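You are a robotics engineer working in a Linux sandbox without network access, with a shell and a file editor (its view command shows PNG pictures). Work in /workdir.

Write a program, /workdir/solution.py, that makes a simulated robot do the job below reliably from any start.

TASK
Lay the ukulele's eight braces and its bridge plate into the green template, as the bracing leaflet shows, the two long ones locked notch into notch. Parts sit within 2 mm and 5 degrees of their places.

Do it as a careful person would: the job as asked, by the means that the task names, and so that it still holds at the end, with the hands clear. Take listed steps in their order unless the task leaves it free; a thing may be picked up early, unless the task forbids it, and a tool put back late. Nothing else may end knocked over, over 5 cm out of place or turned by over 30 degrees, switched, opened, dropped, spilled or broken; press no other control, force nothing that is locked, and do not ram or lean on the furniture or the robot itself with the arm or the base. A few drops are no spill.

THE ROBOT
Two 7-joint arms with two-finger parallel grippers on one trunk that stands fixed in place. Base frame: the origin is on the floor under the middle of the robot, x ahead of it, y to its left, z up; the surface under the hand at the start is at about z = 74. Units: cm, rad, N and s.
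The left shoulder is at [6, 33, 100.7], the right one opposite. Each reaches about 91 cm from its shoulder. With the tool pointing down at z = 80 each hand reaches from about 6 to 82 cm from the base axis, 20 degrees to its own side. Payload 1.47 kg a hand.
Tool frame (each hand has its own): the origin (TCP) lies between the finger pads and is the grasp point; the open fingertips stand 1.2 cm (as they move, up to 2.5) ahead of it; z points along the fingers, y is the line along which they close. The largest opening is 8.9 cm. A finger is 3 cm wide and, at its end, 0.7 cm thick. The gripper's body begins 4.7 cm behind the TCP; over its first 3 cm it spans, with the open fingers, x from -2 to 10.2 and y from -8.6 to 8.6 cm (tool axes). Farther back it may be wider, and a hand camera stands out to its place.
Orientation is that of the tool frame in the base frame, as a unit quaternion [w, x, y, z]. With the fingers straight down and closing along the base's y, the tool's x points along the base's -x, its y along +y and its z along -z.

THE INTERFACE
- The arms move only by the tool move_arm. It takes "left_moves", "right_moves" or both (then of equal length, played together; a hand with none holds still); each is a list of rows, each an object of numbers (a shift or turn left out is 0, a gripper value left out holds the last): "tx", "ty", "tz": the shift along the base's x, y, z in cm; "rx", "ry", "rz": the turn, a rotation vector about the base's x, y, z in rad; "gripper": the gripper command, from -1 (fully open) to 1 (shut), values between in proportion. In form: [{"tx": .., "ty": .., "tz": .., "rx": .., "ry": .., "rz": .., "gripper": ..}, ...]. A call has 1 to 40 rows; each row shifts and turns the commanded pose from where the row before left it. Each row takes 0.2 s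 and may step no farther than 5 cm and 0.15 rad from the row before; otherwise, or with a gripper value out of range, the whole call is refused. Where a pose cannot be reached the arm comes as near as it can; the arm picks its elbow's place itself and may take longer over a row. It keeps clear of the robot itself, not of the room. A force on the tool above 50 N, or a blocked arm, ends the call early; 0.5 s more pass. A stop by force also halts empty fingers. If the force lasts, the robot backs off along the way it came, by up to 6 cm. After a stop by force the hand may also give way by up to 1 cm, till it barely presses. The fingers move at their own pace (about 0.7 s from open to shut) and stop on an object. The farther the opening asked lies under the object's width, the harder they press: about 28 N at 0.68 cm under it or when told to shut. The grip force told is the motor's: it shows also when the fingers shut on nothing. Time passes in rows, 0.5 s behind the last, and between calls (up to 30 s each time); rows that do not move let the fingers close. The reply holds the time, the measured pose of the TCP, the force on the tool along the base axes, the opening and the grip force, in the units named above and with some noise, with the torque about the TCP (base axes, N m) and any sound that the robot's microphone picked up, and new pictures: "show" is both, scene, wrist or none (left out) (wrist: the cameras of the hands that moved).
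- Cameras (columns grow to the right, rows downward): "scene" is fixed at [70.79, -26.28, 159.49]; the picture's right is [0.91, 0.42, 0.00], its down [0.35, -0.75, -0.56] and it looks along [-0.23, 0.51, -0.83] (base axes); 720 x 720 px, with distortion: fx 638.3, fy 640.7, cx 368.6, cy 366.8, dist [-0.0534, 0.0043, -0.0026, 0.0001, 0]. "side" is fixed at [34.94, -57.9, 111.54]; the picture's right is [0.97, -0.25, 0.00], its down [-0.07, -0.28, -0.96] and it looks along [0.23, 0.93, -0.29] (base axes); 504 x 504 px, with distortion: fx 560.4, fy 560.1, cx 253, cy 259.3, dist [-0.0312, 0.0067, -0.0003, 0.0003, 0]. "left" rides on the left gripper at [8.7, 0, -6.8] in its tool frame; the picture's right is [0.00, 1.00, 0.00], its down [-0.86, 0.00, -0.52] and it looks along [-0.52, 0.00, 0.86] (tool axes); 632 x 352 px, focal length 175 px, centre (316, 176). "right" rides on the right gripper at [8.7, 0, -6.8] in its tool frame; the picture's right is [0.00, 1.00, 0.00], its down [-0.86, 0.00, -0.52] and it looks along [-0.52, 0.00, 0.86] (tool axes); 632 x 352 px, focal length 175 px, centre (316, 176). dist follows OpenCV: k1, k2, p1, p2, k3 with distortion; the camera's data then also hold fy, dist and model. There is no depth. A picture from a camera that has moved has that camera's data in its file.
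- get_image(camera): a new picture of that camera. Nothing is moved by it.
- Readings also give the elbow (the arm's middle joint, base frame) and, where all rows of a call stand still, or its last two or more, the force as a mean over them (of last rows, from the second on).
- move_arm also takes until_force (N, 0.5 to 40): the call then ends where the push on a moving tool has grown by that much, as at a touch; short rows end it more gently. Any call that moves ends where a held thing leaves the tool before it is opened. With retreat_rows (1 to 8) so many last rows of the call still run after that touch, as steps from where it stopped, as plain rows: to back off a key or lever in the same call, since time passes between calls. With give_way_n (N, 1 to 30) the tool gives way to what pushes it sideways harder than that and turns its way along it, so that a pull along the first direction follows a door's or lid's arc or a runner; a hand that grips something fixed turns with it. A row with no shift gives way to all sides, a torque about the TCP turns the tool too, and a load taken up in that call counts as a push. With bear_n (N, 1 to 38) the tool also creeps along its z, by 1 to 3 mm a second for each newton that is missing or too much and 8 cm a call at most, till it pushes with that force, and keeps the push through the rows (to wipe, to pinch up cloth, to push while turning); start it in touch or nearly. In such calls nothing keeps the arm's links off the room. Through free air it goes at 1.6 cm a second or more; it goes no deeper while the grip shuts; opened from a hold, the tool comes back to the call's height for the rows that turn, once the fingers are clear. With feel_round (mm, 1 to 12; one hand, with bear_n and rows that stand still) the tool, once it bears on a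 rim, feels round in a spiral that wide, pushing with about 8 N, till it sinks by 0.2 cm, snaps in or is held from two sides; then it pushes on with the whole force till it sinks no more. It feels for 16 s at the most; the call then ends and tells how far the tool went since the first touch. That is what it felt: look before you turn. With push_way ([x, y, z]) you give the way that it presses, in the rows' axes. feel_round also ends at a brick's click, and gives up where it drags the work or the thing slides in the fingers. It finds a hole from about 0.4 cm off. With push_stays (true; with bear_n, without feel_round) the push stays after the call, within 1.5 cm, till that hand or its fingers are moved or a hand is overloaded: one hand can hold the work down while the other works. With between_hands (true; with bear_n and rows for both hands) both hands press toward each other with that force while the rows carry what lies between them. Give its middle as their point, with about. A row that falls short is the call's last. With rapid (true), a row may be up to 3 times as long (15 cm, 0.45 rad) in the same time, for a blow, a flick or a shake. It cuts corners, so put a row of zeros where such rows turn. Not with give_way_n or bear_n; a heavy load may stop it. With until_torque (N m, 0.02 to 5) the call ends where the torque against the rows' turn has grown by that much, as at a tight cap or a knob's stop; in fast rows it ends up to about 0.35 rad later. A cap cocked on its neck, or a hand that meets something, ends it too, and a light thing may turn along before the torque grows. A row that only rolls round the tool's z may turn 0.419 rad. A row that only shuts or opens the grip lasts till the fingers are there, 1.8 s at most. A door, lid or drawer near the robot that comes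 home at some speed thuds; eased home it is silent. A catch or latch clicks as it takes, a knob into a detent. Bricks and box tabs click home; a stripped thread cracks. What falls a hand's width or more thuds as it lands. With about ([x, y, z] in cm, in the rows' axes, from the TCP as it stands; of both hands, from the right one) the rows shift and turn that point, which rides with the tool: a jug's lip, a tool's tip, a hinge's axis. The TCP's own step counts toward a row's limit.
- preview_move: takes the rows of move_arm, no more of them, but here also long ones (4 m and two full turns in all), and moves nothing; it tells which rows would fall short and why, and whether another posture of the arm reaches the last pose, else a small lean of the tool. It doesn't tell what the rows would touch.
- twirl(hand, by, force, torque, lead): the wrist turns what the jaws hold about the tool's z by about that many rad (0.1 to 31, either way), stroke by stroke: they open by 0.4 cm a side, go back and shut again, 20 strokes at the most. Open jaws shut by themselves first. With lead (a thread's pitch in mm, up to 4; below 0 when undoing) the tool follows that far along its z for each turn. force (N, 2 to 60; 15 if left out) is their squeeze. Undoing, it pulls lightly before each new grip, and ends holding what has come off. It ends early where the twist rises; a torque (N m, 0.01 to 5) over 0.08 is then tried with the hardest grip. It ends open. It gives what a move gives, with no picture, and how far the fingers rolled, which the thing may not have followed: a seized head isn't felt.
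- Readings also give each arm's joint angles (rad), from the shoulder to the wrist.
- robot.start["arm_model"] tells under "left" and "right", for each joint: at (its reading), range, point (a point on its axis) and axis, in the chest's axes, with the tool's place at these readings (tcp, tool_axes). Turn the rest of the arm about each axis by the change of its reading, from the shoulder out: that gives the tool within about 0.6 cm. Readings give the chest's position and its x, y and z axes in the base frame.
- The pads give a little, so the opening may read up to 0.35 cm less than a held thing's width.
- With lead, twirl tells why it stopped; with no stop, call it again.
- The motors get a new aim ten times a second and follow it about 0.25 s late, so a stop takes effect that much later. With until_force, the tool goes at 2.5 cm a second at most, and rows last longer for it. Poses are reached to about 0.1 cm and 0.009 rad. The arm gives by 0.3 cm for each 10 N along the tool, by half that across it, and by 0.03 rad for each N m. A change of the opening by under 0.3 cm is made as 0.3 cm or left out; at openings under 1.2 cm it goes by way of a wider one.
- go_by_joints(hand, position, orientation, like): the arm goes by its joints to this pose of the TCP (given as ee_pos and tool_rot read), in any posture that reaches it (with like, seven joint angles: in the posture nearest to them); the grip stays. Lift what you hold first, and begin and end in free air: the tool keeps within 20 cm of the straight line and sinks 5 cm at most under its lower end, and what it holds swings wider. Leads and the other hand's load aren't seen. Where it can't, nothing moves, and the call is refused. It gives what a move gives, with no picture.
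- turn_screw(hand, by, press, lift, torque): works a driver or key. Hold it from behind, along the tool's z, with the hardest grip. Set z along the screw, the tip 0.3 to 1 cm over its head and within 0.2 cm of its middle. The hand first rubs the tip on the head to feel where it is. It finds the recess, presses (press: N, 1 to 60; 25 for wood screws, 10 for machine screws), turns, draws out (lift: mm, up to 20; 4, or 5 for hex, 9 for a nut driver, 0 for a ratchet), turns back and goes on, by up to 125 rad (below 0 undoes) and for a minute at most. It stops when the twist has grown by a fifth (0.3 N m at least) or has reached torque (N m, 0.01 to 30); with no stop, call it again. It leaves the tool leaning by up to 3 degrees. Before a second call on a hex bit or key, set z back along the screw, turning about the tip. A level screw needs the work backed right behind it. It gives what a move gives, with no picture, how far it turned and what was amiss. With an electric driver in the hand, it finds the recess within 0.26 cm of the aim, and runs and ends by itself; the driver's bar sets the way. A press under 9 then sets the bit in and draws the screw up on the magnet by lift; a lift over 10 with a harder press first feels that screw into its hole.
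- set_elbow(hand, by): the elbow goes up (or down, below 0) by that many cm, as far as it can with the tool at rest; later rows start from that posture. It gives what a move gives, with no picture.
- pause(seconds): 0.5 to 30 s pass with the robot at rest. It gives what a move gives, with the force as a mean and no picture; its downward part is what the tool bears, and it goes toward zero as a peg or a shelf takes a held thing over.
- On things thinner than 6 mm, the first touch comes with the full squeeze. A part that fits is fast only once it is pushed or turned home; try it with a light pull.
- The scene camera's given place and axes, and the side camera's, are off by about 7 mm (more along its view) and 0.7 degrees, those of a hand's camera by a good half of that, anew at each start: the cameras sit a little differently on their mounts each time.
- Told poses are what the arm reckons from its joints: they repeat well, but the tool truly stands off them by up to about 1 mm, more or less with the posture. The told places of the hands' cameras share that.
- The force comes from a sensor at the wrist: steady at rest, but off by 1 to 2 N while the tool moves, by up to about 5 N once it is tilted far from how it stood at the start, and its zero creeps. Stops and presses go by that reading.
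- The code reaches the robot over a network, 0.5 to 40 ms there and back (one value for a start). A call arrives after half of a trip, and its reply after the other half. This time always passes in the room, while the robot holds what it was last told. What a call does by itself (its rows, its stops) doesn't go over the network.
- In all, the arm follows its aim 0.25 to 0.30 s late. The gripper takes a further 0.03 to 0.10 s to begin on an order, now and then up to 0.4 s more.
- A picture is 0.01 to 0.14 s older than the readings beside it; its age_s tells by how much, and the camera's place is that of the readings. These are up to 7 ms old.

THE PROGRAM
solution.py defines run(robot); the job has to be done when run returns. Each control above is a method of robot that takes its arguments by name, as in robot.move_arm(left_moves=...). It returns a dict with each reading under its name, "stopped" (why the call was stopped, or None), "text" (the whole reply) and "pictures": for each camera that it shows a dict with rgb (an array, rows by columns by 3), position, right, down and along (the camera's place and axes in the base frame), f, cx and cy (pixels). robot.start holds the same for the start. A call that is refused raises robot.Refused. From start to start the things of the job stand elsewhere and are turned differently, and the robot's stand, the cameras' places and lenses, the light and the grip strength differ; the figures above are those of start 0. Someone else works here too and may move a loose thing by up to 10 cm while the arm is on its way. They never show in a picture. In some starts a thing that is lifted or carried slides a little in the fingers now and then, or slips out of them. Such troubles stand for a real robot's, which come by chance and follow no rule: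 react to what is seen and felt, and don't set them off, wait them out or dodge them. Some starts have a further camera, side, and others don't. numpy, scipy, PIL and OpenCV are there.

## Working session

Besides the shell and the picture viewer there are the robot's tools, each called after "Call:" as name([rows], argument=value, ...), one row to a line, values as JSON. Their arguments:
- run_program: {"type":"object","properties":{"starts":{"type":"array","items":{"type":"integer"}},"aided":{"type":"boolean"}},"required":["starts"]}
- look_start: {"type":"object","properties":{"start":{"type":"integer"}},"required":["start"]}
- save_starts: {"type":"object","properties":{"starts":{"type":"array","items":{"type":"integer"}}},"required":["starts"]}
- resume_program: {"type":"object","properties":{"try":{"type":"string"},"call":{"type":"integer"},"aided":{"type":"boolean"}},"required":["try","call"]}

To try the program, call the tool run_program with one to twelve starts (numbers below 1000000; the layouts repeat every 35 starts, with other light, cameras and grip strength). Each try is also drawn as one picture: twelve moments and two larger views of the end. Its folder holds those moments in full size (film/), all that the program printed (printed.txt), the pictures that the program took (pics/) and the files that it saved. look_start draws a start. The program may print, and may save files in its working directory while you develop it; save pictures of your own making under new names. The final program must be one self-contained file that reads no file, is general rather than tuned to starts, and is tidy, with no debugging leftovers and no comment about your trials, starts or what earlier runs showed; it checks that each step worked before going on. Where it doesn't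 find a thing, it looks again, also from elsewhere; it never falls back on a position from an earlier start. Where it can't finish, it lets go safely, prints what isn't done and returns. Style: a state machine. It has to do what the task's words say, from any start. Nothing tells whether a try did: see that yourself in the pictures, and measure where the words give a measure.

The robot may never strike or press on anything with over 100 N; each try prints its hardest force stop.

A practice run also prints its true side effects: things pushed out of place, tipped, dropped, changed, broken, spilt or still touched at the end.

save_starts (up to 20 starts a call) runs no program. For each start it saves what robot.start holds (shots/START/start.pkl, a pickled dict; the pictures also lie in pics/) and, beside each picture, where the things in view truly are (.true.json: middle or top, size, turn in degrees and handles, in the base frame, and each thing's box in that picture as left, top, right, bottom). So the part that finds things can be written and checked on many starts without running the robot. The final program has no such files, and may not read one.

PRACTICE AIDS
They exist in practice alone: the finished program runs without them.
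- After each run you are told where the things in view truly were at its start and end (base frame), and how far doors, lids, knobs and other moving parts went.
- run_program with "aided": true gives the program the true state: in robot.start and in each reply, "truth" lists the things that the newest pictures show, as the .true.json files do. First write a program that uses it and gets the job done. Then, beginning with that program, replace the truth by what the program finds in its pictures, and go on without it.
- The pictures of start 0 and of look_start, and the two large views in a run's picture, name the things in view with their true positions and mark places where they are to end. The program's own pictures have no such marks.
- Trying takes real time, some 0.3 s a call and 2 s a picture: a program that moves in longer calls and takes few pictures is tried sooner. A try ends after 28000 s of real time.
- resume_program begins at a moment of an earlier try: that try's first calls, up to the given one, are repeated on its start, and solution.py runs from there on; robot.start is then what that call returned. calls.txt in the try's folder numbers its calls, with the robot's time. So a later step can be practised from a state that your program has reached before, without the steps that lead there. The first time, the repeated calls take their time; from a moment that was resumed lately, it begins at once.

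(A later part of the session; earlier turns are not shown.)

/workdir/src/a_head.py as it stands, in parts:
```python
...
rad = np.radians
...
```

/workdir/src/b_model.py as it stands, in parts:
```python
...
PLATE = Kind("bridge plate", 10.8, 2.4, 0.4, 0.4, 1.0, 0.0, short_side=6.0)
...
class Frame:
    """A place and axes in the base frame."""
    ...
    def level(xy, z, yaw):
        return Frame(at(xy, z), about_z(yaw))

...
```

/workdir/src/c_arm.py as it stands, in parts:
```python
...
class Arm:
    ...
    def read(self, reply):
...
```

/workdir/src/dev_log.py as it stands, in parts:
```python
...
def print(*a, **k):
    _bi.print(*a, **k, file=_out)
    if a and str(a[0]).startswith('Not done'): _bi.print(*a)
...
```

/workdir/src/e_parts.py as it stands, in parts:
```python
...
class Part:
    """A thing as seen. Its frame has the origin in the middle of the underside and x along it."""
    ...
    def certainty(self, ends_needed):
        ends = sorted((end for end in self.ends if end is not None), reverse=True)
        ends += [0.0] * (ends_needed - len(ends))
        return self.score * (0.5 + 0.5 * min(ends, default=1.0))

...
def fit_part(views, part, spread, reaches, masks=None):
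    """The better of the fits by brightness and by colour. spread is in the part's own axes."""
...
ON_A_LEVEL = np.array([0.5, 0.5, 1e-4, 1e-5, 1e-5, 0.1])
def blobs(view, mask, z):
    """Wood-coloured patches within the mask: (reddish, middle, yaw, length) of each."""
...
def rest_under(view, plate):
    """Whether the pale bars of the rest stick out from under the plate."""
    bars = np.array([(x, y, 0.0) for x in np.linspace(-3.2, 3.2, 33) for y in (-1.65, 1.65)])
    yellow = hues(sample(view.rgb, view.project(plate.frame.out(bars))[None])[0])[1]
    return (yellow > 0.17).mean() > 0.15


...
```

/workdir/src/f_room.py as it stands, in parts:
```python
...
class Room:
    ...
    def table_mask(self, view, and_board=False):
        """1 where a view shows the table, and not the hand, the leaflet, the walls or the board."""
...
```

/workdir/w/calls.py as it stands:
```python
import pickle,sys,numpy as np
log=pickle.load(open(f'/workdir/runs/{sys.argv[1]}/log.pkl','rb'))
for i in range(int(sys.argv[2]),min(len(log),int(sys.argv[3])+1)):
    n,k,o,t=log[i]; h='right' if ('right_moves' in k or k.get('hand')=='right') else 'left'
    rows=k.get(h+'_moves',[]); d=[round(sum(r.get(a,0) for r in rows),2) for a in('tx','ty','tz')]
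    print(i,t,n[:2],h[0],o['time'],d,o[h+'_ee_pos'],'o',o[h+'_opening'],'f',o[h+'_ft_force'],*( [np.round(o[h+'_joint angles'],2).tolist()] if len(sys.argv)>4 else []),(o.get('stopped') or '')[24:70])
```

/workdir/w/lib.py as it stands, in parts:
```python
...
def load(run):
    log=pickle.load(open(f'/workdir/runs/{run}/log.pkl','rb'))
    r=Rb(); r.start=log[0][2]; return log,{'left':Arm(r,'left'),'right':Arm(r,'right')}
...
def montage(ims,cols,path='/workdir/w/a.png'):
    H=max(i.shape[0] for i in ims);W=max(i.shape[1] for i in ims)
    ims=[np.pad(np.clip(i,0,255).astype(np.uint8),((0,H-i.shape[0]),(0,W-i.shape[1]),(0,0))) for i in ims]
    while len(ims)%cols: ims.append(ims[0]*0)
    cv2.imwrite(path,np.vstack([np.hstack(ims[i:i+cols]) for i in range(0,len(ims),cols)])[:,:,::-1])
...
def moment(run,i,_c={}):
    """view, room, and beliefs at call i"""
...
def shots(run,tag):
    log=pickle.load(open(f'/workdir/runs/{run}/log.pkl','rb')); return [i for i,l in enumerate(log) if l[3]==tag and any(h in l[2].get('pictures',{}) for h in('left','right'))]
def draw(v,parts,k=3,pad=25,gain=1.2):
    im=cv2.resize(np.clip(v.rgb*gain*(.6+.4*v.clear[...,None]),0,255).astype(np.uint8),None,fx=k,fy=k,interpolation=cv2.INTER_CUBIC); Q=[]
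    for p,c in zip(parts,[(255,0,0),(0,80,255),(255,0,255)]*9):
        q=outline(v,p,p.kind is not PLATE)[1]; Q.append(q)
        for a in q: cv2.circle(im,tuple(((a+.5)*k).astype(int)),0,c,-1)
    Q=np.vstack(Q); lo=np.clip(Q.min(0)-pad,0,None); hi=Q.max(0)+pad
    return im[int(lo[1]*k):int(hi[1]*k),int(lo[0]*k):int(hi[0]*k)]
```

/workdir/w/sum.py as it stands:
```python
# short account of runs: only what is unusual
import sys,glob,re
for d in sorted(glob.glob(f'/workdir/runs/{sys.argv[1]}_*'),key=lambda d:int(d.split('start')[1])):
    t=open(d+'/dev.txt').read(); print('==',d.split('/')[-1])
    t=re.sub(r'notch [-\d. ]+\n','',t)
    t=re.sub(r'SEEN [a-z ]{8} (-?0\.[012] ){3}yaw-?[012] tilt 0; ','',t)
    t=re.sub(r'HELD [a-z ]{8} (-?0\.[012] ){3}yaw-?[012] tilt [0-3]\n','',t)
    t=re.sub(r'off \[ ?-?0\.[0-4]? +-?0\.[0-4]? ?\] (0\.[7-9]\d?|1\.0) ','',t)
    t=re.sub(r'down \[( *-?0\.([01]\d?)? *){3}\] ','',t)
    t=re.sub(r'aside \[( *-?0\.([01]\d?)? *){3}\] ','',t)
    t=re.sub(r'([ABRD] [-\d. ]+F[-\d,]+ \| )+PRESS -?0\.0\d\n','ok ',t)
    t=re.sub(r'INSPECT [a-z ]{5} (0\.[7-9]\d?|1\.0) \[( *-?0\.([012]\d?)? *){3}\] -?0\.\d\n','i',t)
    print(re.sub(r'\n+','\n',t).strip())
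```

Call:
run_program(starts=[2,6,8,27,30,32], aided=true)

```text
start 2: the program ran to its end; ended at 834 s after 467 calls; force stops 0; side effects: none; picture: runs/020_start2/film.png
truly, at the start (base frame, cm): lower cross brace middle [67.1, 59.0, 74.7], turned 8.0 degrees; upper cross brace middle [52.4, 55.0, 74.7], turned 0.0 degrees; transverse bar middle [60.4, 50.7, 74.8], turned 3.0 degrees; neck brace middle [50.6, 45.6, 74.4], turned 11.0 degrees; long tone bar middle [48.4, -0.3, 74.6], turned -9.0 degrees; short tone bar middle [55.9, -6.2, 74.6], turned -167.0 degrees; finger brace middle [57.5, 4.6, 74.5], turned 12.0 degrees; finger brace middle [73.6, -14.8, 74.5], turned 53.0 degrees; bridge plate middle [68.4, -0.5, 75.0], turned -2.0 degrees; white plug middle [52.0, -18.4, 74.5], turned 90.0 degrees; plate rest middle [68.4, -0.5, 74.4], turned -92.0 degrees; white plug middle [52.0, -22.6, 74.5], turned 90.0 degrees; white lead middle [62.0, -20.4, 74.2]
truly, at the end (base frame, cm): lower cross brace middle [63.3, 24.1, 77.0], turned -50.0 degrees; upper cross brace middle [42.1, 23.7, 74.7], turned -107.0 degrees; transverse bar middle [62.1, 36.8, 76.6], turned 0.0 degrees; neck brace middle [62.0, 39.5, 76.2], turned 0.0 degrees; long tone bar middle [61.7, 14.7, 76.5], turned -14.0 degrees; short tone bar middle [61.5, 11.3, 76.4], turned -14.0 degrees; finger brace middle [57.2, -0.2, 74.5], turned 45.0 degrees; finger brace middle [73.6, -14.8, 74.5], turned 53.0 degrees; bridge plate middle [62.0, 19.9, 76.1], turned -90.0 degrees; yellow lead middle [51.1, -41.0, 74.2]; yellow plug middle [48.9, -31.9, 74.5], turned 0.0 degrees; yellow plug middle [53.1, -31.9, 74.5], turned 0.0 degrees; white plug middle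 [52.0, -22.6, 74.5], turned 90.0 degrees; white plug middle [52.0, -18.4, 74.5], turned 90.0 degrees; bracing leaflet middle [86.6, 24.9, 87.3], turned -88.0 degrees; white lead middle [62.0, -20.4, 74.2]
Not done: could not keep track of the upper cross brace. Not laid: upper cross brace, finger brace, finger brace

start 6: the program ran to its end; ended at 545 s after 289 calls; force stops 0; side effects: none; picture: runs/020_start6/film.png
truly, at the start (base frame, cm): lower cross brace middle [77.2, 54.0, 74.7], turned 4.0 degrees; upper cross brace middle [53.7, 53.6, 74.7], turned 0.0 degrees; transverse bar middle [60.8, 49.9, 74.8], turned 1.0 degrees; neck brace middle [56.3, 45.4, 74.4], turned -11.0 degrees; long tone bar middle [45.6, -14.5, 74.6], turned -11.0 degrees; short tone bar middle [87.7, -7.5, 74.6], turned -96.0 degrees; finger brace middle [41.7, 7.7, 74.5], turned 103.0 degrees; finger brace middle [49.3, -1.9, 74.5], turned -66.0 degrees; bridge plate middle [65.5, -8.4, 75.0], turned -26.0 degrees; white plug middle [52.0, -18.4, 74.5], turned 90.0 degrees; white plug middle [52.0, -22.6, 74.5], turned 90.0 degrees; plate rest middle [65.5, -8.4, 74.4], turned -116.0 degrees; white lead middle [62.0, -20.5, 74.2]
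truly, at the end (base frame, cm): lower cross brace middle [63.4, 24.2, 76.6], turned -45.0 degrees; upper cross brace middle [60.6, 24.2, 76.6], turned -135.0 degrees; transverse bar middle [62.0, 36.7, 76.6], turned 0.0 degrees; neck brace middle [62.1, 39.4, 76.2], turned 0.0 degrees; long tone bar middle [61.6, 14.7, 76.5], turned -14.0 degrees; short tone bar middle [61.5, 11.3, 76.4], turned -14.0 degrees; finger brace middle [69.4, 21.8, 76.4], turned -135.0 degrees; finger brace middle [54.6, 21.9, 76.4], turned -45.0 degrees; bridge plate middle [62.0, 19.9, 76.1], turned -90.0 degrees; yellow lead middle [51.0, -41.0, 74.2]; yellow plug middle [48.9, -32.0, 74.5], turned 0.0 degrees; yellow plug middle [53.1, -32.0, 74.5], turned 0.0 degrees; white plug middle [52.0, -22.6, 74.5], turned 90.0 degrees; white plug middle [52.0, -18.4, 74.5], turned 90.0 degrees; bracing leaflet middle [87.0, 22.0, 87.3], turned -86.0 degrees; white lead middle [62.0, -20.5, 74.2]

start 8: the program ran to its end; ended at 704 s after 370 calls; force stops 0; side effects: none; picture: runs/020_start8/film.png
truly, at the start (base frame, cm): lower cross brace middle [49.8, 57.5, 74.7], turned -2.0 degrees; upper cross brace middle [63.7, 53.9, 74.7], turned -2.0 degrees; transverse bar middle [60.9, 50.5, 74.8], turned -1.0 degrees; neck brace middle [67.0, 45.4, 74.4], turned -1.0 degrees; long tone bar middle [70.0, -2.3, 74.6], turned -89.0 degrees; short tone bar middle [53.5, -2.8, 74.6], turned -166.0 degrees; finger brace middle [63.1, 0.0, 74.5], turned -34.0 degrees; finger brace middle [57.4, 4.5, 74.5], turned -11.0 degrees; bridge plate middle [64.4, -9.4, 75.0], turned -22.0 degrees; white plug middle [52.0, -18.4, 74.5], turned 90.0 degrees; plate rest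 middle [64.4, -9.4, 74.4], turned -112.0 degrees; white plug middle [52.0, -22.6, 74.5], turned 90.0 degrees; white lead middle [62.0, -20.5, 74.2]; yellow plug middle [48.9, -32.0, 74.5], turned 0.0 degrees; yellow plug middle [53.1, -32.0, 74.5], turned 0.0 degrees
truly, at the end (base frame, cm): lower cross brace middle [63.4, 24.3, 76.6], turned -45.0 degrees; upper cross brace middle [60.6, 24.2, 76.6], turned -135.0 degrees; transverse bar middle [62.1, 36.7, 76.6], turned 0.0 degrees; neck brace middle [62.1, 39.4, 76.2], turned 0.0 degrees; long tone bar middle [61.7, 14.7, 76.5], turned -14.0 degrees; short tone bar middle [61.5, 11.3, 76.4], turned -14.0 degrees; finger brace middle [63.1, 0.0, 74.5], turned -34.0 degrees; finger brace middle [58.8, 5.0, 74.3], turned 0.0 degrees; bridge plate middle [62.1, 19.9, 76.1], turned -90.0 degrees; yellow lead middle [51.0, -41.0, 74.2]; yellow plug middle [48.9, -32.0, 74.5], turned 0.0 degrees; yellow plug middle [53.1, -32.0, 74.5], turned 0.0 degrees; white plug middle [52.0, -22.6, 74.5], turned 90.0 degrees; bracing leaflet middle [87.6, 29.8, 87.3], turned -90.0 degrees; white plug middle [52.0, -18.4, 74.5], turned 90.0 degrees; white lead middle [62.0, -20.5, 74.2]
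Not done: could not get a hold on the finger brace. Not laid: finger brace, finger brace

start 27: the program ran to its end; ended at 806 s after 391 calls; force stops 0; side effects: none; picture: runs/020_start27/film.png
truly, at the start (base frame, cm): lower cross brace middle [57.8, 64.8, 74.7], turned 11.0 degrees; upper cross brace middle [57.0, 60.1, 74.7], turned -1.0 degrees; transverse bar middle [64.9, 55.4, 74.8], turned -7.0 degrees; neck brace middle [48.4, 52.5, 74.4], turned -30.0 degrees; long tone bar middle [57.9, -4.2, 74.6], turned -109.0 degrees; short tone bar middle [50.2, 6.7, 74.6], turned 17.0 degrees; finger brace middle [41.3, 29.2, 74.5], turned -83.0 degrees; finger brace middle [81.8, 3.6, 74.5], turned 87.0 degrees; bridge plate middle [67.2, -1.7, 75.0], turned 18.0 degrees; white plug middle [52.0, -13.4, 74.5], turned 90.0 degrees; plate rest middle [67.2, -1.7, 74.4], turned -72.0 degrees; white plug middle [52.0, -17.6, 74.5], turned 90.0 degrees; white lead middle [62.0, -15.4, 74.2]; yellow plug middle [48.9, -26.9, 74.5], turned 0.0 degrees; yellow plug middle [53.1, -26.9, 74.5], turned 0.0 degrees
truly, at the end (base frame, cm): lower cross brace middle [63.4, 29.2, 76.6], turned -45.0 degrees; upper cross brace middle [60.6, 29.2, 76.6], turned -135.0 degrees; transverse bar middle [62.0, 41.8, 76.6], turned 0.0 degrees; neck brace middle [62.1, 44.4, 76.2], turned 0.0 degrees; long tone bar middle [61.7, 19.7, 76.5], turned -14.0 degrees; short tone bar middle [61.5, 16.3, 76.4], turned 166.0 degrees; finger brace middle [69.4, 26.9, 76.4], turned 45.0 degrees; finger brace middle [83.9, 3.6, 74.5], turned 75.0 degrees; bridge plate middle [61.9, 24.9, 76.1], turned -90.0 degrees; yellow lead middle [51.1, -36.0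, 74.2]; yellow plug middle [48.9, -26.9, 74.5], turned 0.0 degrees; yellow plug middle [53.1, -26.9, 74.5], turned 0.0 degrees; bracing leaflet middle [87.4, 36.8, 87.3], turned -90.0 degrees; white plug middle [52.0, -17.6, 74.5], turned 90.0 degrees; white plug middle [52.0, -13.4, 74.5], turned 90.0 degrees; white lead middle [62.0, -15.4, 74.2]
Not done: could not get a hold on the finger brace. Not laid: finger brace

start 30: the program ran to its end; ended at 639 s after 349 calls; force stops 0; side effects: none; picture: runs/020_start30/film.png
truly, at the start (base frame, cm): lower cross brace middle [60.8, 64.7, 74.7], turned -10.0 degrees; upper cross brace middle [73.1, 60.3, 74.7], turned 0.0 degrees; transverse bar middle [55.8, 57.5, 74.8], turned -3.0 degrees; neck brace middle [67.6, 50.4, 74.4], turned -14.0 degrees; long tone bar middle [76.9, 18.3, 74.6], turned -90.0 degrees; short tone bar middle [58.4, 4.6, 74.6], turned -61.0 degrees; finger brace middle [51.2, 2.9, 74.5], turned 18.0 degrees; finger brace middle [62.7, -8.3, 74.5], turned 16.0 degrees; bridge plate middle [73.5, 1.4, 75.0], turned -29.0 degrees; white plug middle [52.0, -13.4, 74.5], turned 90.0 degrees; white plug middle [52.0, -17.6, 74.5], turned 90.0 degrees; white lead middle [62.0, -15.5, 74.2]; plate rest middle [73.5, 1.4, 74.4], turned -119.0 degrees; yellow plug middle [48.9, -27.0, 74.5], turned 0.0 degrees; yellow plug middle [53.1, -27.0, 74.5], turned 0.0 degrees
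truly, at the end (base frame, cm): lower cross brace middle [63.4, 29.2, 76.6], turned -45.0 degrees; upper cross brace middle [60.6, 29.2, 76.6], turned -135.0 degrees; transverse bar middle [62.1, 41.7, 76.6], turned 0.0 degrees; neck brace middle [62.1, 44.4, 76.2], turned 0.0 degrees; long tone bar middle [61.6, 19.7, 76.5], turned -14.0 degrees; short tone bar middle [61.5, 16.3, 76.4], turned -14.0 degrees; finger brace middle [69.5, 26.8, 76.4], turned -135.0 degrees; finger brace middle [54.6, 26.8, 76.4], turned 135.0 degrees; bridge plate middle [62.0, 25.0, 76.1], turned -90.0 degrees; yellow lead middle [51.0, -36.0, 74.2]; yellow plug middle [48.9, -27.0, 74.5], turned 0.0 degrees; yellow plug middle [53.1, -27.0, 74.5], turned 0.0 degrees; white plug middle [52.0, -17.6, 74.5], turned 90.0 degrees; bracing leaflet middle [88.4, 29.5, 87.3], turned -90.0 degrees; white plug middle [52.0, -13.4, 74.5], turned 90.0 degrees; white lead middle [62.0, -15.5, 74.2]

start 32: the program ran to its end; ended at 574 s after 303 calls; force stops 0; side effects: none; picture: runs/020_start32/film.png
truly, at the start (base frame, cm): lower cross brace middle [60.6, 63.7, 74.7], turned 8.0 degrees; upper cross brace middle [64.9, 59.7, 74.7], turned 2.0 degrees; transverse bar middle [50.9, 52.4, 74.8], turned -23.0 degrees; neck brace middle [47.0, 22.4, 74.4], turned -88.0 degrees; long tone bar middle [49.4, -4.4, 74.6], turned -7.0 degrees; short tone bar middle [52.5, 7.4, 74.6], turned 24.0 degrees; finger brace middle [61.9, -2.1, 74.5], turned 1.0 degrees; finger brace middle [53.3, 1.3, 74.5], turned -81.0 degrees; bridge plate middle [71.4, 0.6, 75.0], turned -5.0 degrees; white plug middle [52.0, -13.4, 74.5], turned 90.0 degrees; white plug middle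 [52.0, -17.6, 74.5], turned 90.0 degrees; yellow plug middle [48.9, -26.9, 74.5], turned 0.0 degrees; white lead middle [62.0, -15.4, 74.2]; yellow plug middle [53.1, -26.9, 74.5], turned 0.0 degrees
truly, at the end (base frame, cm): lower cross brace middle [63.3, 29.3, 76.6], turned -45.0 degrees; upper cross brace middle [60.5, 29.3, 76.6], turned -135.0 degrees; transverse bar middle [62.0, 41.8, 76.6], turned 0.0 degrees; neck brace middle [62.1, 44.5, 76.2], turned 0.0 degrees; long tone bar middle [61.7, 19.7, 76.5], turned -14.0 degrees; short tone bar middle [61.5, 16.3, 76.4], turned 166.0 degrees; finger brace middle [54.6, 26.9, 76.4], turned -45.0 degrees; finger brace middle [69.4, 26.9, 76.4], turned 46.0 degrees; bridge plate middle [62.1, 24.9, 76.1], turned -90.0 degrees; yellow lead middle [51.1, -36.0, 74.2]; yellow plug middle [48.9, -26.9, 74.5], turned 0.0 degrees; yellow plug middle [53.1, -26.9, 74.5], turned 0.0 degrees; white plug middle [52.0, -17.6, 74.5], turned 90.0 degrees; bracing leaflet middle [87.4, 29.3, 87.3], turned -91.0 degrees; white plug middle [52.0, -13.4, 74.5], turned 90.0 degrees; white lead middle [62.0, -15.4, 74.2]
```

```bash
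cd /workdir && python3 w/sum.py 020 | cut -c1-420
```

```text
== 020_start2
ok ok A -0.60 -0.30 0.54 F-0,0,0 | B -0.61 0.09 0.42 F-0,-0,1 | R -0.60 0.05 0.24 F-0,0,3 | D -0.62 0.04 0.25 F-0,0,1 | R -0.57 0.07 0.06 F-1,0,6 | PRESS 0.22
SEEN neck bra -0.6 0.1 0.0 yaw-0 tilt 2; 
> 102 set_aside neck brace aside [0.06 0.06 0.26] 
> 107 lost neck brace TRUE [41.6, 44.5, 74.4] 30.0 0 FOUND   [41.6 44.5 74.4] 30 0 1.0 
ok ok off [-0.1  0. ] 0.67 ok ok ok 
> 211 drag finger bra N3.1 n3.5 N5.7 n-0.3 DRAG [-3.  -2.7  0. ] [-3.1 -2.7 -0.4] [-0.17  0.03 -0.27]
off [0. 0.] 0.0 
> 220 lost finger bra TRUE [56.0, 4.3, 74.3] 7.0 90 TRUE [73.6, -14.8, 74.5] 53.0 0 FOUND   [ 73.6 -14.7  74.5] 53 0 1.0 FOUND  lying [56.   4.3 74.3] -173 0 1.0 
SEEN finger b 0.0 -0.0 0.0 yaw-0 tilt 90; 
> 223 drag finger bra N3.3 n-0.4 DRAG [-0.4 -2.   0. ] [-0.4 -1.9 -0.2] [-0.23 -0.12 -0.38]
off [0. 0.] 0.0 
> 231 lost finger bra TRUE [55.9, 4.3, 74.3] 3.0 90 TRUE [73.6, -14.8, 74.5] 53.0 0 FOUND  lying [55.9  4.3 74.3] -177 0 1.0 FOUND   [ 73.5 -14.7  74.5] 53 0 1.0 
SEEN finger b 0.0 0.0 0.0 yaw0 tilt 90; 
> 241 drag finger bra N2.8 n-0.4 DRAG [-0.6 -1.9  0. ] [-0.6 -1.9 -0.3] [-0.14  0.11 -0.42]
off [0. 0.] 0.0 
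> 249 lost finger bra FOUND   [55.8  4.3 74.5] -178 0 1.0 FOUND   [ 73.5 -14.7  74.5] 54 0 1.0 
> 257 drag finger bra N3.0 n3.1 N6.3 n5.4 DRAG [-2.5 -1.6  0. ] [-2.3 -1.6 -0. ] [1.63 1.45 5.37]
HELD finger b 0.1 0.0 0.0 yaw-0 tilt 179
A -0.65 -0.15 0.38 F0,0,-0 | B -0.65 -0.05 0.31 F0,-0,1 | R -0.67 0.04 0.18 F1,1,4 | 
> 277 withdraw finger bra 
> 278 set_aside finger bra PRESS 0.03
PRESS 0.37
SEEN upper cr 0.1 -0.0 0.3 yaw-0 tilt 2; down [ 0.02  0.01 -0.21] 
> 297 set_aside upper cros aside [ 0.08  0.04 -0.22] 
> 302 lost upper cros TRUE [42.1, 23.7, 74.7] -105.0 0 FOUND stray  [42.1 23.6 74.8] 75 0 1.0 
SEEN lower cr 6.0 -20.3 2.3 yaw-35 tilt 0; 
> 312 set_aside lower cros 
> 317 lost lower cros TRUE [42.0, 23.8, 74.7] -105.0 0 FOUND stray  [42.1 23.7 74.7] 75 0 1.0 
SEEN lower cr 6.0 -20.4 2.4 yaw-35 tilt 0; down [-0.    0.06 -0.25] 
> 327 set_aside lower cros 
> 332 lost lower cros TRUE [42.1, 23.8, 74.7] -105.0 0 FOUND stray  [42.2 23.8 74.7] 74 1 1.0 
SEEN lower cr 6.0 -20.3 2.0 yaw-34 tilt 0; 
> 344 set_aside lower cros 
> 349 lost lower cros TRUE [42.0, 23.8, 74.7] -106.0 0 FOUND stray  [42.  23.7 74.7] 74 0 1.0 
SEEN lower cr 6.1 -20.4 2.3 yaw-34 tilt 0; down [-0.02 -0.02 -0.27] 
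> 361 set_aside lower cros 
> 366 lost lower cros TRUE [42.0, 23.8, 74.7] -106.0 0 FOUND stray  [42.1 23.7 74.7] 74 0 1.0 
SEEN lower cr 6.3 -20.3 2.2 yaw-34 tilt 0; down [ 0.   -0.04 -0.27] 
> 378 set_aside lower cros 
> 383 lost lower cros TRUE [42.0, 23.8, 74.7] -106.0 0 FOUND stray  [42.  23.8 74.7] 74 1 1.0 
SEEN lower cr 6.2 -20.4 1.9 yaw-34 tilt 0; down [ 0.03 -0.   -0.25] 
> 395 set_aside lower cros 
> 400 lost lower cros TRUE [42.1, 23.8, 74.7] -106.0 0 FOUND stray  [42.1 23.7 74.8] 74 0 1.0 
SEEN lower cr 6.2 -20.3 2.1 yaw-34 tilt 0; down [ 0.02  0.02 -0.26] 
> 414 set_aside lower cros 
> 419 lost lower cros TRUE [42.1, 23.8, 74.7] -106.0 0 FOUND stray  [42.1 23.7 74.7] 74 0 1.0 
SEEN lower cr 6.2 -20.3 2.3 yaw-34 tilt 0; 
> 429 set_aside lower cros 
> 434 lost lower cros TRUE [42.0, 23.7, 74.7] -106.0 0 FOUND stray  [42.1 23.7 74.7] 74 0 1.0 
SEEN lower cr 6.3 -20.3 2.1 yaw-34 tilt 0; 
> 444 set_aside lower cros 
> 449 lost lower cros TRUE [42.1, 23.8, 74.7] -106.0 0 FOUND stray  [42.1 23.7 74.7] 74 1 1.0 
SEEN lower cr 6.4 -20.3 2.1 yaw-34 tilt 0; down [ 0.01 -0.02 -0.21] 
> 461 set_aside lower cros 
> 466 lost lower cros Not done: could not keep track of the upper cross brace. Not laid: upper cross brace, finger brace, finger brace
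== 020_start6
SEEN lower cr 0.3 0.1 -0.0 yaw-0 tilt 0; HELD lower cr 0.3 -0.0 0.0 yaw0 tilt 0
ok ok ok ok SEEN bridge p 0.3 0.2 0.0 yaw-0 tilt 0; 
> 128 set_aside bridge pla ok ok 
> 176 drag short tone down [-0.   -0.06 -0.24] N3.8 n3.2 N3.9 n4.1 N5.0 n5.4 N6.0 n6.5 N6.6 n6.6 N7.1 n7.4 DRAG [ -5.3 -10.8   0. ] [ -5.2 -10.5   0. ] [1.46 2.71 7.38]
> 199 set_aside short tone STOP 217 align stopped in row 8 (left hand): the held thing left the tool; the commanded pose is now the measured one
> 217 dropped short tone 
> 219 lost short tone TRUE [58.9, -1.3, 74.6] -63.0 0 FOUND   [58.9 -1.4 74.6] 117 0 0.98 
ok ok ok iiiiiiiii
== 020_start8
ok ok 
> 80 drag neck brace N3.8 n4.0 DRAG [1.3 1.5 0. ] [1.4 1.5 0. ] [-1.32 -1.27  4.03]
ok ok 
> 133 set_aside bridge pla ok A -0.64 -0.21 0.29 F-0,0,1 | B -0.64 0.21 0.23 F-0,-5,3 | R -0.62 0.20 0.14 F-1,-4,4 | D -0.59 0.20 0.12 F1,-1,1 | R -0.50 0.11 0.19 F-2,-2,7 | PRESS 0.19
SEEN long ton -0.6 0.1 -0.0 yaw-1 tilt 2; down [ 0.   -0.06 -0.2 ] 
> 185 set_aside long tone  
> 190 lost long tone  TRUE [44.7, 2.5, 74.6] -13.0 0 FOUND   [44.8  2.4 74.6] 167 0 0.99 
ok PRESS -0.01
ok 
> 242 drag finger bra N3.5 n0.2 N0.3 DRAG [-7.6 -2.6  0. ] [-1.9 -0.7 -0.5] [-0.34  0.16  0.29]
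off [-0.5 -0.7] 0.35 
> 250 lost finger bra TRUE [63.1, 0.0, 74.5] -34.0 0 TRUE [56.3, 4.3, 74.5] -11.0 0 FOUND   [63.2 -0.1 74.5] 146 0 1.0 FOUND   [56.3  4.2 74.5] 169 0 1.0 
> 252 drag finger bra N3.8 n4.6 N6.3 n0.9 DRAG [ 2.3 -2.   0. ] [ 2.3 -1.9 -0.4] [-0.42 -0.18  0.91]
off [0. 0.] 0.0 
> 261 lost finger bra TRUE [63.1, 0.0, 74.5] -34.0 0 TRUE [58.9, 4.7, 74.3] 3.0 90 FOUND   [63.2 -0.1 74.5] 146 0 1.0 FOUND  lying [58.9  4.6 74.3] -177 0 1.0 
SEEN finger b 0.0 -0.2 0.0 yaw-0 tilt 90; 
> 264 drag finger bra down [ 0.06 -0.   -0.43] 
> 267 missed finger bra 
> 268 lost finger bra TRUE [63.1, 0.0, 74.5] -34.0 0 TRUE [58.9, 4.7, 74.3] 3.0 90 FOUND  lying [59.   4.5 74.3] -176 0 1.0 FOUND   [63.3 -0.2 74.5] 146 0 1.0 
SEEN finger b -0.0 -0.0 0.0 yaw-0 tilt 90; 
> 272 drag finger bra N1.2 DRAG [-1.8 -2.4  0. ] [-0.   0.  -0.2] [ 0.14 -1.29  1.22]
SEEN finger b 0.0 -0.1 0.0 yaw-0 tilt 90; 
> 280 drag finger bra down [ 0.   -0.11 -0.46] 
> 283 missed finger bra 
> 284 lost finger bra TRUE [63.1, 0.0, 74.5] -34.0 0 TRUE [58.8, 5.0, 74.3] 0.0 90 FOUND   [63.3 -0.2 74.5] 146 0 1.0 FOUND  lying [58.8  4.8 74.3] -180 0 1.0 
SEEN finger b 0.3 -0.2 0.0 yaw0 tilt 90; 
> 289 drag finger bra N3.4 n4.2 N5.2 n5.0 DRAG [-1.5 -2.6  0. ] [-1.2 -2.4 -0. ] [1.34 3.49 5.04]
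off [0. 0.] 0.0 
> 298 lost finger bra TRUE [63.1, 0.0, 74.5] -34.0 0 TRUE [58.8, 5.0, 74.3] 0.0 90 FOUND  lying [59.   4.8 74.3] -179 0 1.0 FOUND   [63.3 -0.1 74.5] 146 0 1.0 
SEEN finger b 0.2 -0.2 0.0 yaw-1 tilt 90; 
> 301 drag finger bra down [ 0.25 -0.17 -0.01] N3.1 n3.3 N6.4 n5.3 DRAG [-1.5 -2.6  0. ] [-1.4 -2.5 -0. ] [1.42 3.79 5.34]
off [0. 0.] 0.0 
> 310 lost finger bra TRUE [63.1, 0.0, 74.5] -34.0 0 TRUE [58.8, 5.0, 74.3] 0.0 90 FOUND  lying [59.   4.9 74.3] 180 0 1.0 FOUND   [63.3 -0.  74.5] 146 0 1.0 
SEEN finger b 0.3 -0.2 0.0 yaw-0 tilt 90; 
> 313 drag finger bra N3.5 n2.8 N6.0 n5.2 DRAG [-1.5 -2.6  0. ] [-1.4 -2.4 -0. ] [1.48 3.46 5.22]
off [0. 0.] 0.0 
> 322 lost finger bra TRUE [63.1, 0.0, 74.5] -34.0 0 TRUE [58.8, 5.0, 74.3] 0.0 90 FOUND   [63.3 -0.  74.5] 146 0 1.0 FOUND  lying [59.   4.9 74.3] 180 0 0.96 
off [-0.1  0.1] 0.5 SEEN finger b 0.3 -0.2 0.0 yaw-0 tilt 90; 
> 325 drag finger bra down [ 0.15 -0.24  0.01] N3.2 n3.1 N6.1 n5.3 DRAG [-1.5 -2.6  0. ] [-1.5 -2.5 -0. ] [1.4  3.41 5.33]
off [0. 0.] 0.0 
> 334 lost finger bra TRUE [63.1, 0.0, 74.5] -34.0 0 TRUE [58.8, 5.0, 74.3] 0.0 90 FOUND   [63.3 -0.1 74.5] 145 0 1.0 FOUND  lying [59.   4.8 74.3] -180 0 0.96 
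off [0. 0.] 0.5 SEEN finger b 0.2 -0.2 0.0 yaw-0 tilt 90; 
> 337 drag finger bra N3.2 n3.1 N6.2 n5.5 DRAG [-1.5 -2.6  0. ] [-1.5 -2.5 -0. ] [1.35 3.67 5.49]
off [0. 0.] 0.0 
> 346 lost finger bra TRUE [63.1, 0.0, 74.5] -34.0 0 TRUE [58.8, 5.0, 74.3] 0.0 90 FOUND  lying [59.   4.8 74.3] -180 0 1.0 FOUND   [63.3 -0.  74.5] 146 0 1.0 
SEEN finger b 0.3 -0.2 0.0 yaw-1 tilt 90; 
> 349 drag finger bra N3.0 n3.3 N6.5 n5.0 DRAG [-1.5 -2.6  0. ] [-1.3 -2.5  0. ] [1.42 3.62 4.97]
off [0. 0.] 0.0 
> 358 lost finger bra TRUE [63.1, 0.0, 74.5] -34.0 0 TRUE [58.8, 5.0, 74.3] 0.0 90 FOUND  lying [59.   4.8 74.3] -179 0 1.0 FOUND   [63.3 -0.1 74.5] 145 0 1.0 
SEEN finger b 0.3 -0.2 0.0 yaw-0 tilt 90; 
> 361 drag finger bra down [ 0.16 -0.28 -0.01] N3.5 n3.0 N6.1 n5.0 DRAG [-1.5 -2.6  0. ] [-1.3 -2.4 -0. ] [1.06 3.7  4.98]
Not done: could not get a hold on the finger brace. Not laid: finger brace, finger brace
== 020_start27
SEEN lower cr 0.3 0.1 -0.0 yaw0 tilt 0; ok ok ok ok 
> 133 search None ok ok ok 
> 215 set_aside finger bra ok 
> 243 drag finger bra N2.6 n-0.1 N-0.0 DRAG [-2.7  5.4  0. ] [-1.   1.8 -0.5] [-0.02 -0.21 -0.04]
off [0.2 0.1] 0.05 
> 253 lost finger bra TRUE [69.4, 26.9, 76.4] 45.0 0 TRUE [81.9, 3.6, 74.5] 87.0 0 FOUND   [81.8  3.6 74.5] 87 0 1.0 
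> 256 drag finger bra N2.6 n-0.2 N-0.1 DRAG [-2.8  5.3  0. ] [-0.9  1.8 -0.4] [ 0.16 -0.18 -0.12]
off [-0.1  0.2] 0.04 
> 264 lost finger bra TRUE [69.4, 26.9, 76.4] 45.0 0 TRUE [82.1, 3.6, 74.5] 86.0 0 FOUND   [82.   3.6 74.5] 86 0 1.0 
> 267 drag finger bra down [-0.02  0.24 -0.12] N2.7 n-0.2 N0.0 DRAG [-2.7  5.4  0. ] [-1.   1.8 -0.5] [-0.04 -0.22  0.01]
off [0.3 0. ] 0.05 
> 275 lost finger bra TRUE [69.4, 26.9, 76.4] 45.0 0 TRUE [82.3, 3.5, 74.5] 85.0 0 FOUND   [82.1  3.5 74.5] 85 0 1.0 
> 280 drag finger bra N2.7 n-0.0 N0.1 DRAG [-2.5  5.4  0. ] [-0.8  1.9 -0.4] [-0.09 -0.17  0.12]
off [-0.2 -0.1] 0.04 
> 288 lost finger bra TRUE [69.4, 26.9, 76.4] 45.0 0 TRUE [82.7, 3.4, 74.5] 85.0 0 FOUND   [82.6  3.4 74.5] 85 0 1.0 
SEEN finger b 0.0 -0.1 0.0 yaw-3 tilt 0; 
> 293 drag finger bra N0.8 n-0.3 N2.0 DRAG [-2.5  5.4  0. ] [-0.8  1.8 -0.2] [-1.4  -0.37  2.01]
off [-0.  -0.1] 0.02 
> 305 lost finger bra TRUE [69.4, 26.9, 76.4] 45.0 0 TRUE [83.3, 3.6, 74.5] 75.0 0 FOUND   [83.2  3.5 74.5] 76 0 1.0 
> 310 drag finger bra down [-0.11 -0.15 -0.2 ] N2.3 n-0.5 N2.1 DRAG [-5.6 -5.7  0. ] [-1.4 -1.5 -0.2] [-1.58 -0.16  2.12]
off [0. 0.] 0.0 
> 318 lost finger bra TRUE [69.4, 26.9, 76.4] 45.0 0 TRUE [83.7, 3.6, 74.5] 75.0 0 FOUND   [83.6  3.6 74.5] 75 0 1.0 
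> 325 drag finger bra down [-0.23 -0.2  -0.11] N0.9 n0.5 N2.9 DRAG [-5.7 -5.6  0. ] [-1.4 -1.4 -0.2] [-0.75  0.47  2.85]
off [ 0.8 -1. ] 0.28 
> 335 lost finger bra TRUE [69.4, 26.9, 76.4] 45.0 0 TRUE [83.8, 3.6, 74.5] 75.0 0 FOUND   [83.7  3.6 74.5] 75 0 1.0 
> 343 drag finger bra N1.9 n2.3 N4.6 DRAG [-5.7 -5.7  0. ] [-1.5 -1.5 -0.2] [-2.28  0.28  4.62]
off [ 0. -1.] 0.23 
> 353 lost finger bra TRUE [69.4, 26.9, 76.4] 45.0 0 TRUE [83.9, 3.6, 74.5] 75.0 0 FOUND   [83.7  3.6 74.5] 75 0 1.0 
> 359 drag finger bra down [-0.21 -0.21 -0.17] N2.0 n2.3 N4.5 n3.3 N4.4 DRAG [-5.6 -5.7  0. ] [-2.8 -2.8 -0.2] [0.29 0.89 4.41]
off [0. 0.] 0.0 
> 371 lost finger bra TRUE [69.4, 26.9, 76.4] 45.0 0 TRUE [84.0, 3.6, 74.5] 76.0 0 FOUND   [83.9  3.7 74.5] 76 0 1.0 
> 378 drag finger bra down [-0.13 -0.35  0.03] N2.2 n-0.8 N-0.8 DRAG [-5.6 -5.7  0. ] [-1.4 -1.5 -0.5] [-0.53 -0.42 -0.82]
off [ 0.1 -0.9] 0.23 
> 388 lost finger bra TRUE [69.4, 26.9, 76.4] 45.0 0 TRUE [83.9, 3.6, 74.5] 75.0 0 FOUND   [83.8  3.6 74.5] 75 0 1.0 
Not done: could not get a hold on the finger brace. Not laid: finger brace
== 020_start30
ok SLID [ 0.05  0.06 -0.4 ] -0.087
HELD upper cr -0.0 0.0 0.3 yaw0 tilt 3
A -0.56 -0.08 1.00 F1,1,1 | B -0.55 0.05 0.94 F0,-1,2 | R -0.58 -0.14 0.80 F1,2,3 | D -0.36 -0.16 0.78 F1,1,1 | R -0.54 -0.08 0.28 F3,-0,9 | R -0.70 -0.16 0.63 F1,1,5 | R -0.70 -0.12 0.54 F1,0,6 | 
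> 71 withdraw upper cros 
> 72 set_aside upper cros aside [-0.01 -0.04  0.25] PRESS -0.04
ok ok ok down [ 0.01  0.05 -0.26] 
> 152 set_aside bridge pla aside [0.07 0.08 0.4 ] ok 
> 178 drag long tone  N3.2 n2.9 N5.5 n5.1 N5.9 n6.2 DRAG [ 0.1 -6.   0. ] [ 0.1 -5.8 -0. ] [0.55 2.52 6.2 ]
> 195 set_aside long tone  SLID [0.41 0.01 0.8 ] 0.003
HELD long ton -0.3 -0.0 -0.7 yaw-0 tilt 0
A -0.62 -0.05 1.24 F-0,1,1 | B -0.68 0.23 0.99 F0,-1,0 | R -0.57 0.11 0.94 F0,-1,3 | D 0.42 0.10 0.93 F-0,-1,1 | R 0.43 0.08 0.70 F-3,-1,7 | 
> 215 withdraw long tone  
> 216 set_aside long tone  aside [ 0.01 -0.09  0.79] 
> 219 set_aside long tone  aside [ 0.05 -0.06  0.78] 
> 223 set_aside long tone  aside [-0.02 -0.03  0.76] 
> 229 set_aside long tone  STOP 230 set_aside stopped in row 8 (left hand): the held thing left the tool; the commanded pose is now the measured one
> 230 dropped long tone  
> 232 lost long tone  TRUE [38.7, 14.6, 74.6] -40.0 0 FOUND   [38.8 14.5 74.6] 140 0 0.93 
STOP 245 align stopped in row 1 (left hand): the held thing left the tool; the commanded pose is now the measured one
> 245 dropped long tone  
> 247 lost long tone  TRUE [38.6, 14.5, 74.6] -40.0 0 FOUND   [38.7 14.4 74.6] 140 0 1.0 
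ok PRESS -0.01
ok ok ok iiiiiiiii
== 020_start32
ok A -0.49 -0.12 1.69 F0,2,0 | B -0.54 -0.07 1.63 F0,0,2 | R -0.57 -0.19 1.52 F-1,1,2 | D 0.20 -0.22 1.53 F-2,1,2 | R 0.13 -0.20 0.57 F-1,1,3 | R 0.10 -0.17 0.73 F0,0,4 | R 0.05 -0.15 0.72 F1,-1,7 | 
> 71 withdraw upper cros 
> 72 set_aside upper cros PRESS -0.00
ok 
> 108 drag neck brace N5.1 n4.1 N6.8 n6.2 DRAG [-3.  -0.1  0. ] [-2.8 -0.1 -0. ] [ 3.22 -0.48  6.24]
ok ok 
> 160 search None 
> 177 lost bridge pla TRUE [71.4, 0.6, 75.0] -5.0 0 FOUND   [71.6  0.7 75. ] 84 0 0.77 
off [0.2 0.2] 0.61 SEEN bridge p -0.3 0.1 -0.0 yaw0 tilt 0; down [ 0.13 -0.07 -0.25] 
> 186 set_aside bridge pla aside [-0.02  0.02  0.29] ok off [0.5 0.3] 1.0 ok ok ok ok iiiiiiiii
```

```bash
cd /workdir && python3 w/calls.py 020_start2 268 296 | cut -c1-130; python3 w/calls.py 020_start2 88 95 | cut -c1-150; cat > w/tr.py <<'EOF'
import pickle,sys
log=pickle.load(open(f'/workdir/runs/{sys.argv[1]}/log.pkl','rb')); last={}
for i in range(int(sys.argv[2]),min(len(log),int(sys.argv[3]))):
    for t in log[i][2].get('truth',[]):
        if any(a in t['name'] for a in sys.argv[4:]):
            s=(t['centre'],t['yaw'],t['tilt']); k=(t['name'],str(s))
            if k not in last: print(i,log[i][3],t['name'],*s)
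            last[k]=1
EOF
python3 w/tr.py 020_start2 200 305 cross
```

```text
268 take mo l 496.5 [0.0, 0.0, -2.4] [53.36, 2.41, 76.84] o 1.8 f [-0.3, -0.3, -0.4] 
269 take mo l 497.6 [0, 0, 0] [53.35, 2.41, 76.84] o 0.59 f [-0.3, -0.2, -0.3] 
270 take mo l 498.6 [0.0, 0.0, 2.0] [53.33, 2.43, 78.87] o 0.59 f [-0.5, -0.2, -0.6] 
271 align mo l 501.2 [16.05, 19.45, 2.17] [69.41, 21.92, 81.05] o 0.59 f [-0.4, -0.3, -0.5] 
272 insert mo l 502.3 [0.48, -0.04, -1.08] [69.84, 21.83, 80.04] o 0.59 f [-0.2, -0.5, -0.5] 
273 insert mo l 503.1 [0.07, 0.09, -0.3] [69.94, 21.96, 79.67] o 0.59 f [-0.1, -0.3, -0.7] 
274 insert mo l 505.2 [0.0, 0.0, -1.38] [69.99, 21.93, 79.03] o 0.59 f [0.1, -0.2, -0.3] and): the force on the tool changed by as
275 insert mo l 506.5 [0.57, -0.57, 0.0] [70.05, 21.86, 78.96] o 0.59 f [-0.2, 0.0, 0.7] and): the force on the tool changed by as
276 insert mo l 509.3 [-0.44, 0.44, 0.06] [69.71, 22.2, 78.88] o 0.59 f [0.1, -1.0, 4.8] 
277 insert mo l 513.7 [-1.06, -1.06, 0.0] [68.79, 21.43, 78.87] o 0.59 f [4.4, 1.8, 2.5] 
278 withdraw mo l 516.0 [0.0, 0.0, 2.5] [68.45, 21.18, 81.12] o 0.59 f [-0.4, -0.3, -0.5] 
279 set_aside mo l 518.7 [-11.57, -21.55, -2.64] [56.86, -0.42, 78.47] o 0.59 f [-0.2, -0.3, -0.5] 
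280 set_aside mo l 519.7 [0.16, 0.16, -0.93] [57.04, -0.21, 77.54] o 0.59 f [-0.3, -0.3, -0.4] 
281 set_aside mo l 521.9 [0.0, 0.0, -1.6] [57.13, -0.24, 76.88] o 0.59 f [-0.3, -0.4, -0.2] and): the force on the tool changed by
282 set_aside mo l 523.0 [0, 0, 0] [57.13, -0.24, 76.88] o 1.8 f [-0.4, -0.4, -0.5] 
283 set_aside mo l 524.0 [0.01, -0.0, 4.5] [57.07, -0.2, 81.3] o 1.8 f [-0.2, -0.3, -0.7] 
284 press mo l 526.8 [5.0, 19.95, -0.49] [62.07, 19.71, 80.85] o 0.0 f [-0.4, -0.3, -0.3] 
285 press mo l 528.0 [0.0, 0.0, -1.5] [62.08, 19.72, 79.28] o 0.0 f [-0.2, -0.2, -0.4] 
286 press mo l 530.0 [0.0, 0.0, -1.3] [62.11, 19.71, 78.72] o 0.0 f [-0.4, -0.2, 0.0] and): the force on the tool changed by as mu
287 press mo l 531.0 [0.0, 0.0, 4.5] [62.01, 19.71, 83.19] o 0.0 f [-0.3, -0.3, -0.5] 
288 press mo l 533.8 [2.47, 3.61, -1.23] [64.53, 23.33, 81.92] o 0.0 f [-0.3, -0.4, -0.3] 
289 press mo l 535.1 [0.0, 0.0, -1.5] [64.53, 23.39, 80.44] o 0.0 f [-0.2, -0.4, -0.5] 
290 press mo l 536.7 [0.0, 0.0, -1.3] [64.57, 23.37, 80.16] o 0.0 f [-0.4, -0.6, 0.1] and): the force on the tool changed by as mu
291 press mo l 537.7 [0.0, 0.0, 4.5] [64.5, 23.35, 84.64] o 0.0 f [-0.4, -0.2, -0.7] 
292 approach mo l 541.9 [-0.71, 4.24, -1.18] [63.85, 27.55, 83.47] o 2.08 f [-0.3, -0.3, -0.3] 
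293 take mo l 542.9 [0.0, 0.0, -2.1] [63.85, 27.6, 81.53] o 2.08 f [-0.3, -0.4, -0.6] 
294 take mo l 544.1 [0.0, 0.0, -1.4] [63.83, 27.58, 80.0] o 2.08 f [-0.4, -0.3, -0.4] 
295 take mo l 546.9 [0.0, 0.0, -1.2] [63.82, 27.55, 78.77] o 2.08 f [-0.5, -0.4, -0.5] 
296 take mo l 548.2 [0, 0, 0] [63.81, 27.55, 78.77] o 0.71 f [-0.5, -0.4, -0.5] 
88 insert mo l 176.8 [0.0, -0.35, 0.02] [65.03, 39.5, 78.8] o 1.4 f [0.9, 0.4, 2.1] 
89 insert mo l 177.8 [1.5, 0.0, -0.0] [65.01, 39.49, 78.8] o 1.4 f [-0.2, 0.2, 1.4] and): the force on the tool changed by as much
90 insert mo l 179.4 [-0.16, -0.0, -0.07] [64.95, 39.5, 78.75] o 1.4 f [-1.5, 0.6, 6.2] 
91 release mo l 181.0 [0, 0, 0] [64.92, 39.49, 78.76] o 2.11 f [-0.4, -0.2, 0.3] 
92 release mo l 182.2 [0.0, 0.0, 4.5] [64.89, 39.52, 82.77] o 2.11 f [-0.1, -0.1, -0.3] 
93 press mo l 183.9 [-2.82, -0.03, -1.75] [62.03, 39.45, 81.07] o 0.0 f [-0.5, 0.0, -0.2] 
94 press mo l 185.1 [-0.01, -0.02, -1.28] [62.07, 39.4, 79.73] o 0.0 f [-0.4, 0.0, -0.1] 
95 press mo l 187.1 [0.0, 0.0, -1.3] [62.07, 39.43, 79.31] o 0.0 f [-0.2, -0.1, 0.2] and): the force on the tool changed by as much
200 insert lower cross brace [63.4, 24.2, 76.6] -45.0 0
200 insert upper cross brace [60.6, 24.2, 76.6] -135.0 0
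277 insert lower cross brace [63.4, 24.2, 76.6] -45.0 7
278 withdraw lower cross brace [63.2, 24.2, 77.0] -50.0 0
278 withdraw upper cross brace [60.5, 24.3, 76.9] -135.0 2
296 take lower cross brace [63.3, 24.1, 77.0] -50.0 0
296 take upper cross brace [60.6, 24.2, 76.9] -135.0 2
297 take upper cross brace [60.5, 24.3, 79.0] -135.0 2
298 set_aside upper cross brace [42.0, 23.7, 76.9] -105.0 2
299 set_aside upper cross brace [42.0, 23.7, 75.7] -105.0 2
300 set_aside upper cross brace [42.1, 23.7, 74.9] -105.0 1
301 set_aside upper cross brace [42.1, 23.7, 74.7] -105.0 0
```

```bash
cd /workdir && cat > w/pl3.py <<'EOF'
exec(open('/workdir/w/lib.py').read())
ims=[]
for run in sys.argv[1:]:
    for i in shots(run,'measure_right_camera')+shots(run,'measure_room')[:1]:
        m=moment(run,i); T=[t for t in m.reply.get('truth',[]) if t['name']=='bridge plate']
        if not T: continue
        v=m.view; mask=m.room.table_mask(v); c=np.array(T[0]['centre'])
        B=[(r,mid.round(1),round(L,1)) for r,mid,y,L in blobs(v,mask,m.room.table+.6) if np.linalg.norm(mid-c[:2])<5]
        F=max((fit_part([v],Part(PLATE,Frame.level(c,c[2]-.2,rad(T[0]['yaw']+90*w))),ON_A_LEVEL,(5,3,2),[mask]) for w in range(4)),key=lambda p:p.certainty(2))
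        print(run,i,v.arm.hand,[b for b in B if b[0]],round(F.certainty(2),2),rest_under(v,F),v.arm.white_balance)
        ims.append(draw(v,[F],k=2,pad=20,gain=1.5))
montage(ims,5)
EOF
python3 w/pl3.py 020_start27 020_start32
```

```text
020_start27 40 right [(True, array([66.6,  1. ]), 1.1)] 0.45 True [0.944 0.987 1.078]
020_start27 41 right [(True, array([66.7,  1.5]), 1.8), (True, array([67.1, -1. ]), 1.9)] 0.84 True [0.944 0.987 1.078]
020_start27 42 right [(True, array([66.3,  2.4]), 1.9)] 0.91 True [0.944 0.987 1.078]
020_start27 45 right [(True, array([66.9,  1.3]), 2.5), (True, array([67.3, -1. ]), 2.2), (True, array([68.9, -4.6]), 2.8)] 0.92 True [0.944 0.987 1.078]
020_start32 22 right [(True, array([71.8, -3. ]), 1.2)] 0.78 True [0.896 0.98  1.158]
020_start32 23 right [(True, array([71.4,  2.6]), 4.1), (True, array([71.4, -1.9]), 3.2)] 0.66 True [0.896 0.98  1.158]
020_start32 24 right [(True, array([72. ,  2.7]), 5.8)] 0.76 True [0.896 0.98  1.158]
020_start32 27 right [(True, array([72.6,  3.7]), 1.2), (True, array([71.3,  0.6]), 1.5), (True, array([72.2, -2.7]), 2.1)] 0.82 True [0.896 0.98  1.158]
```

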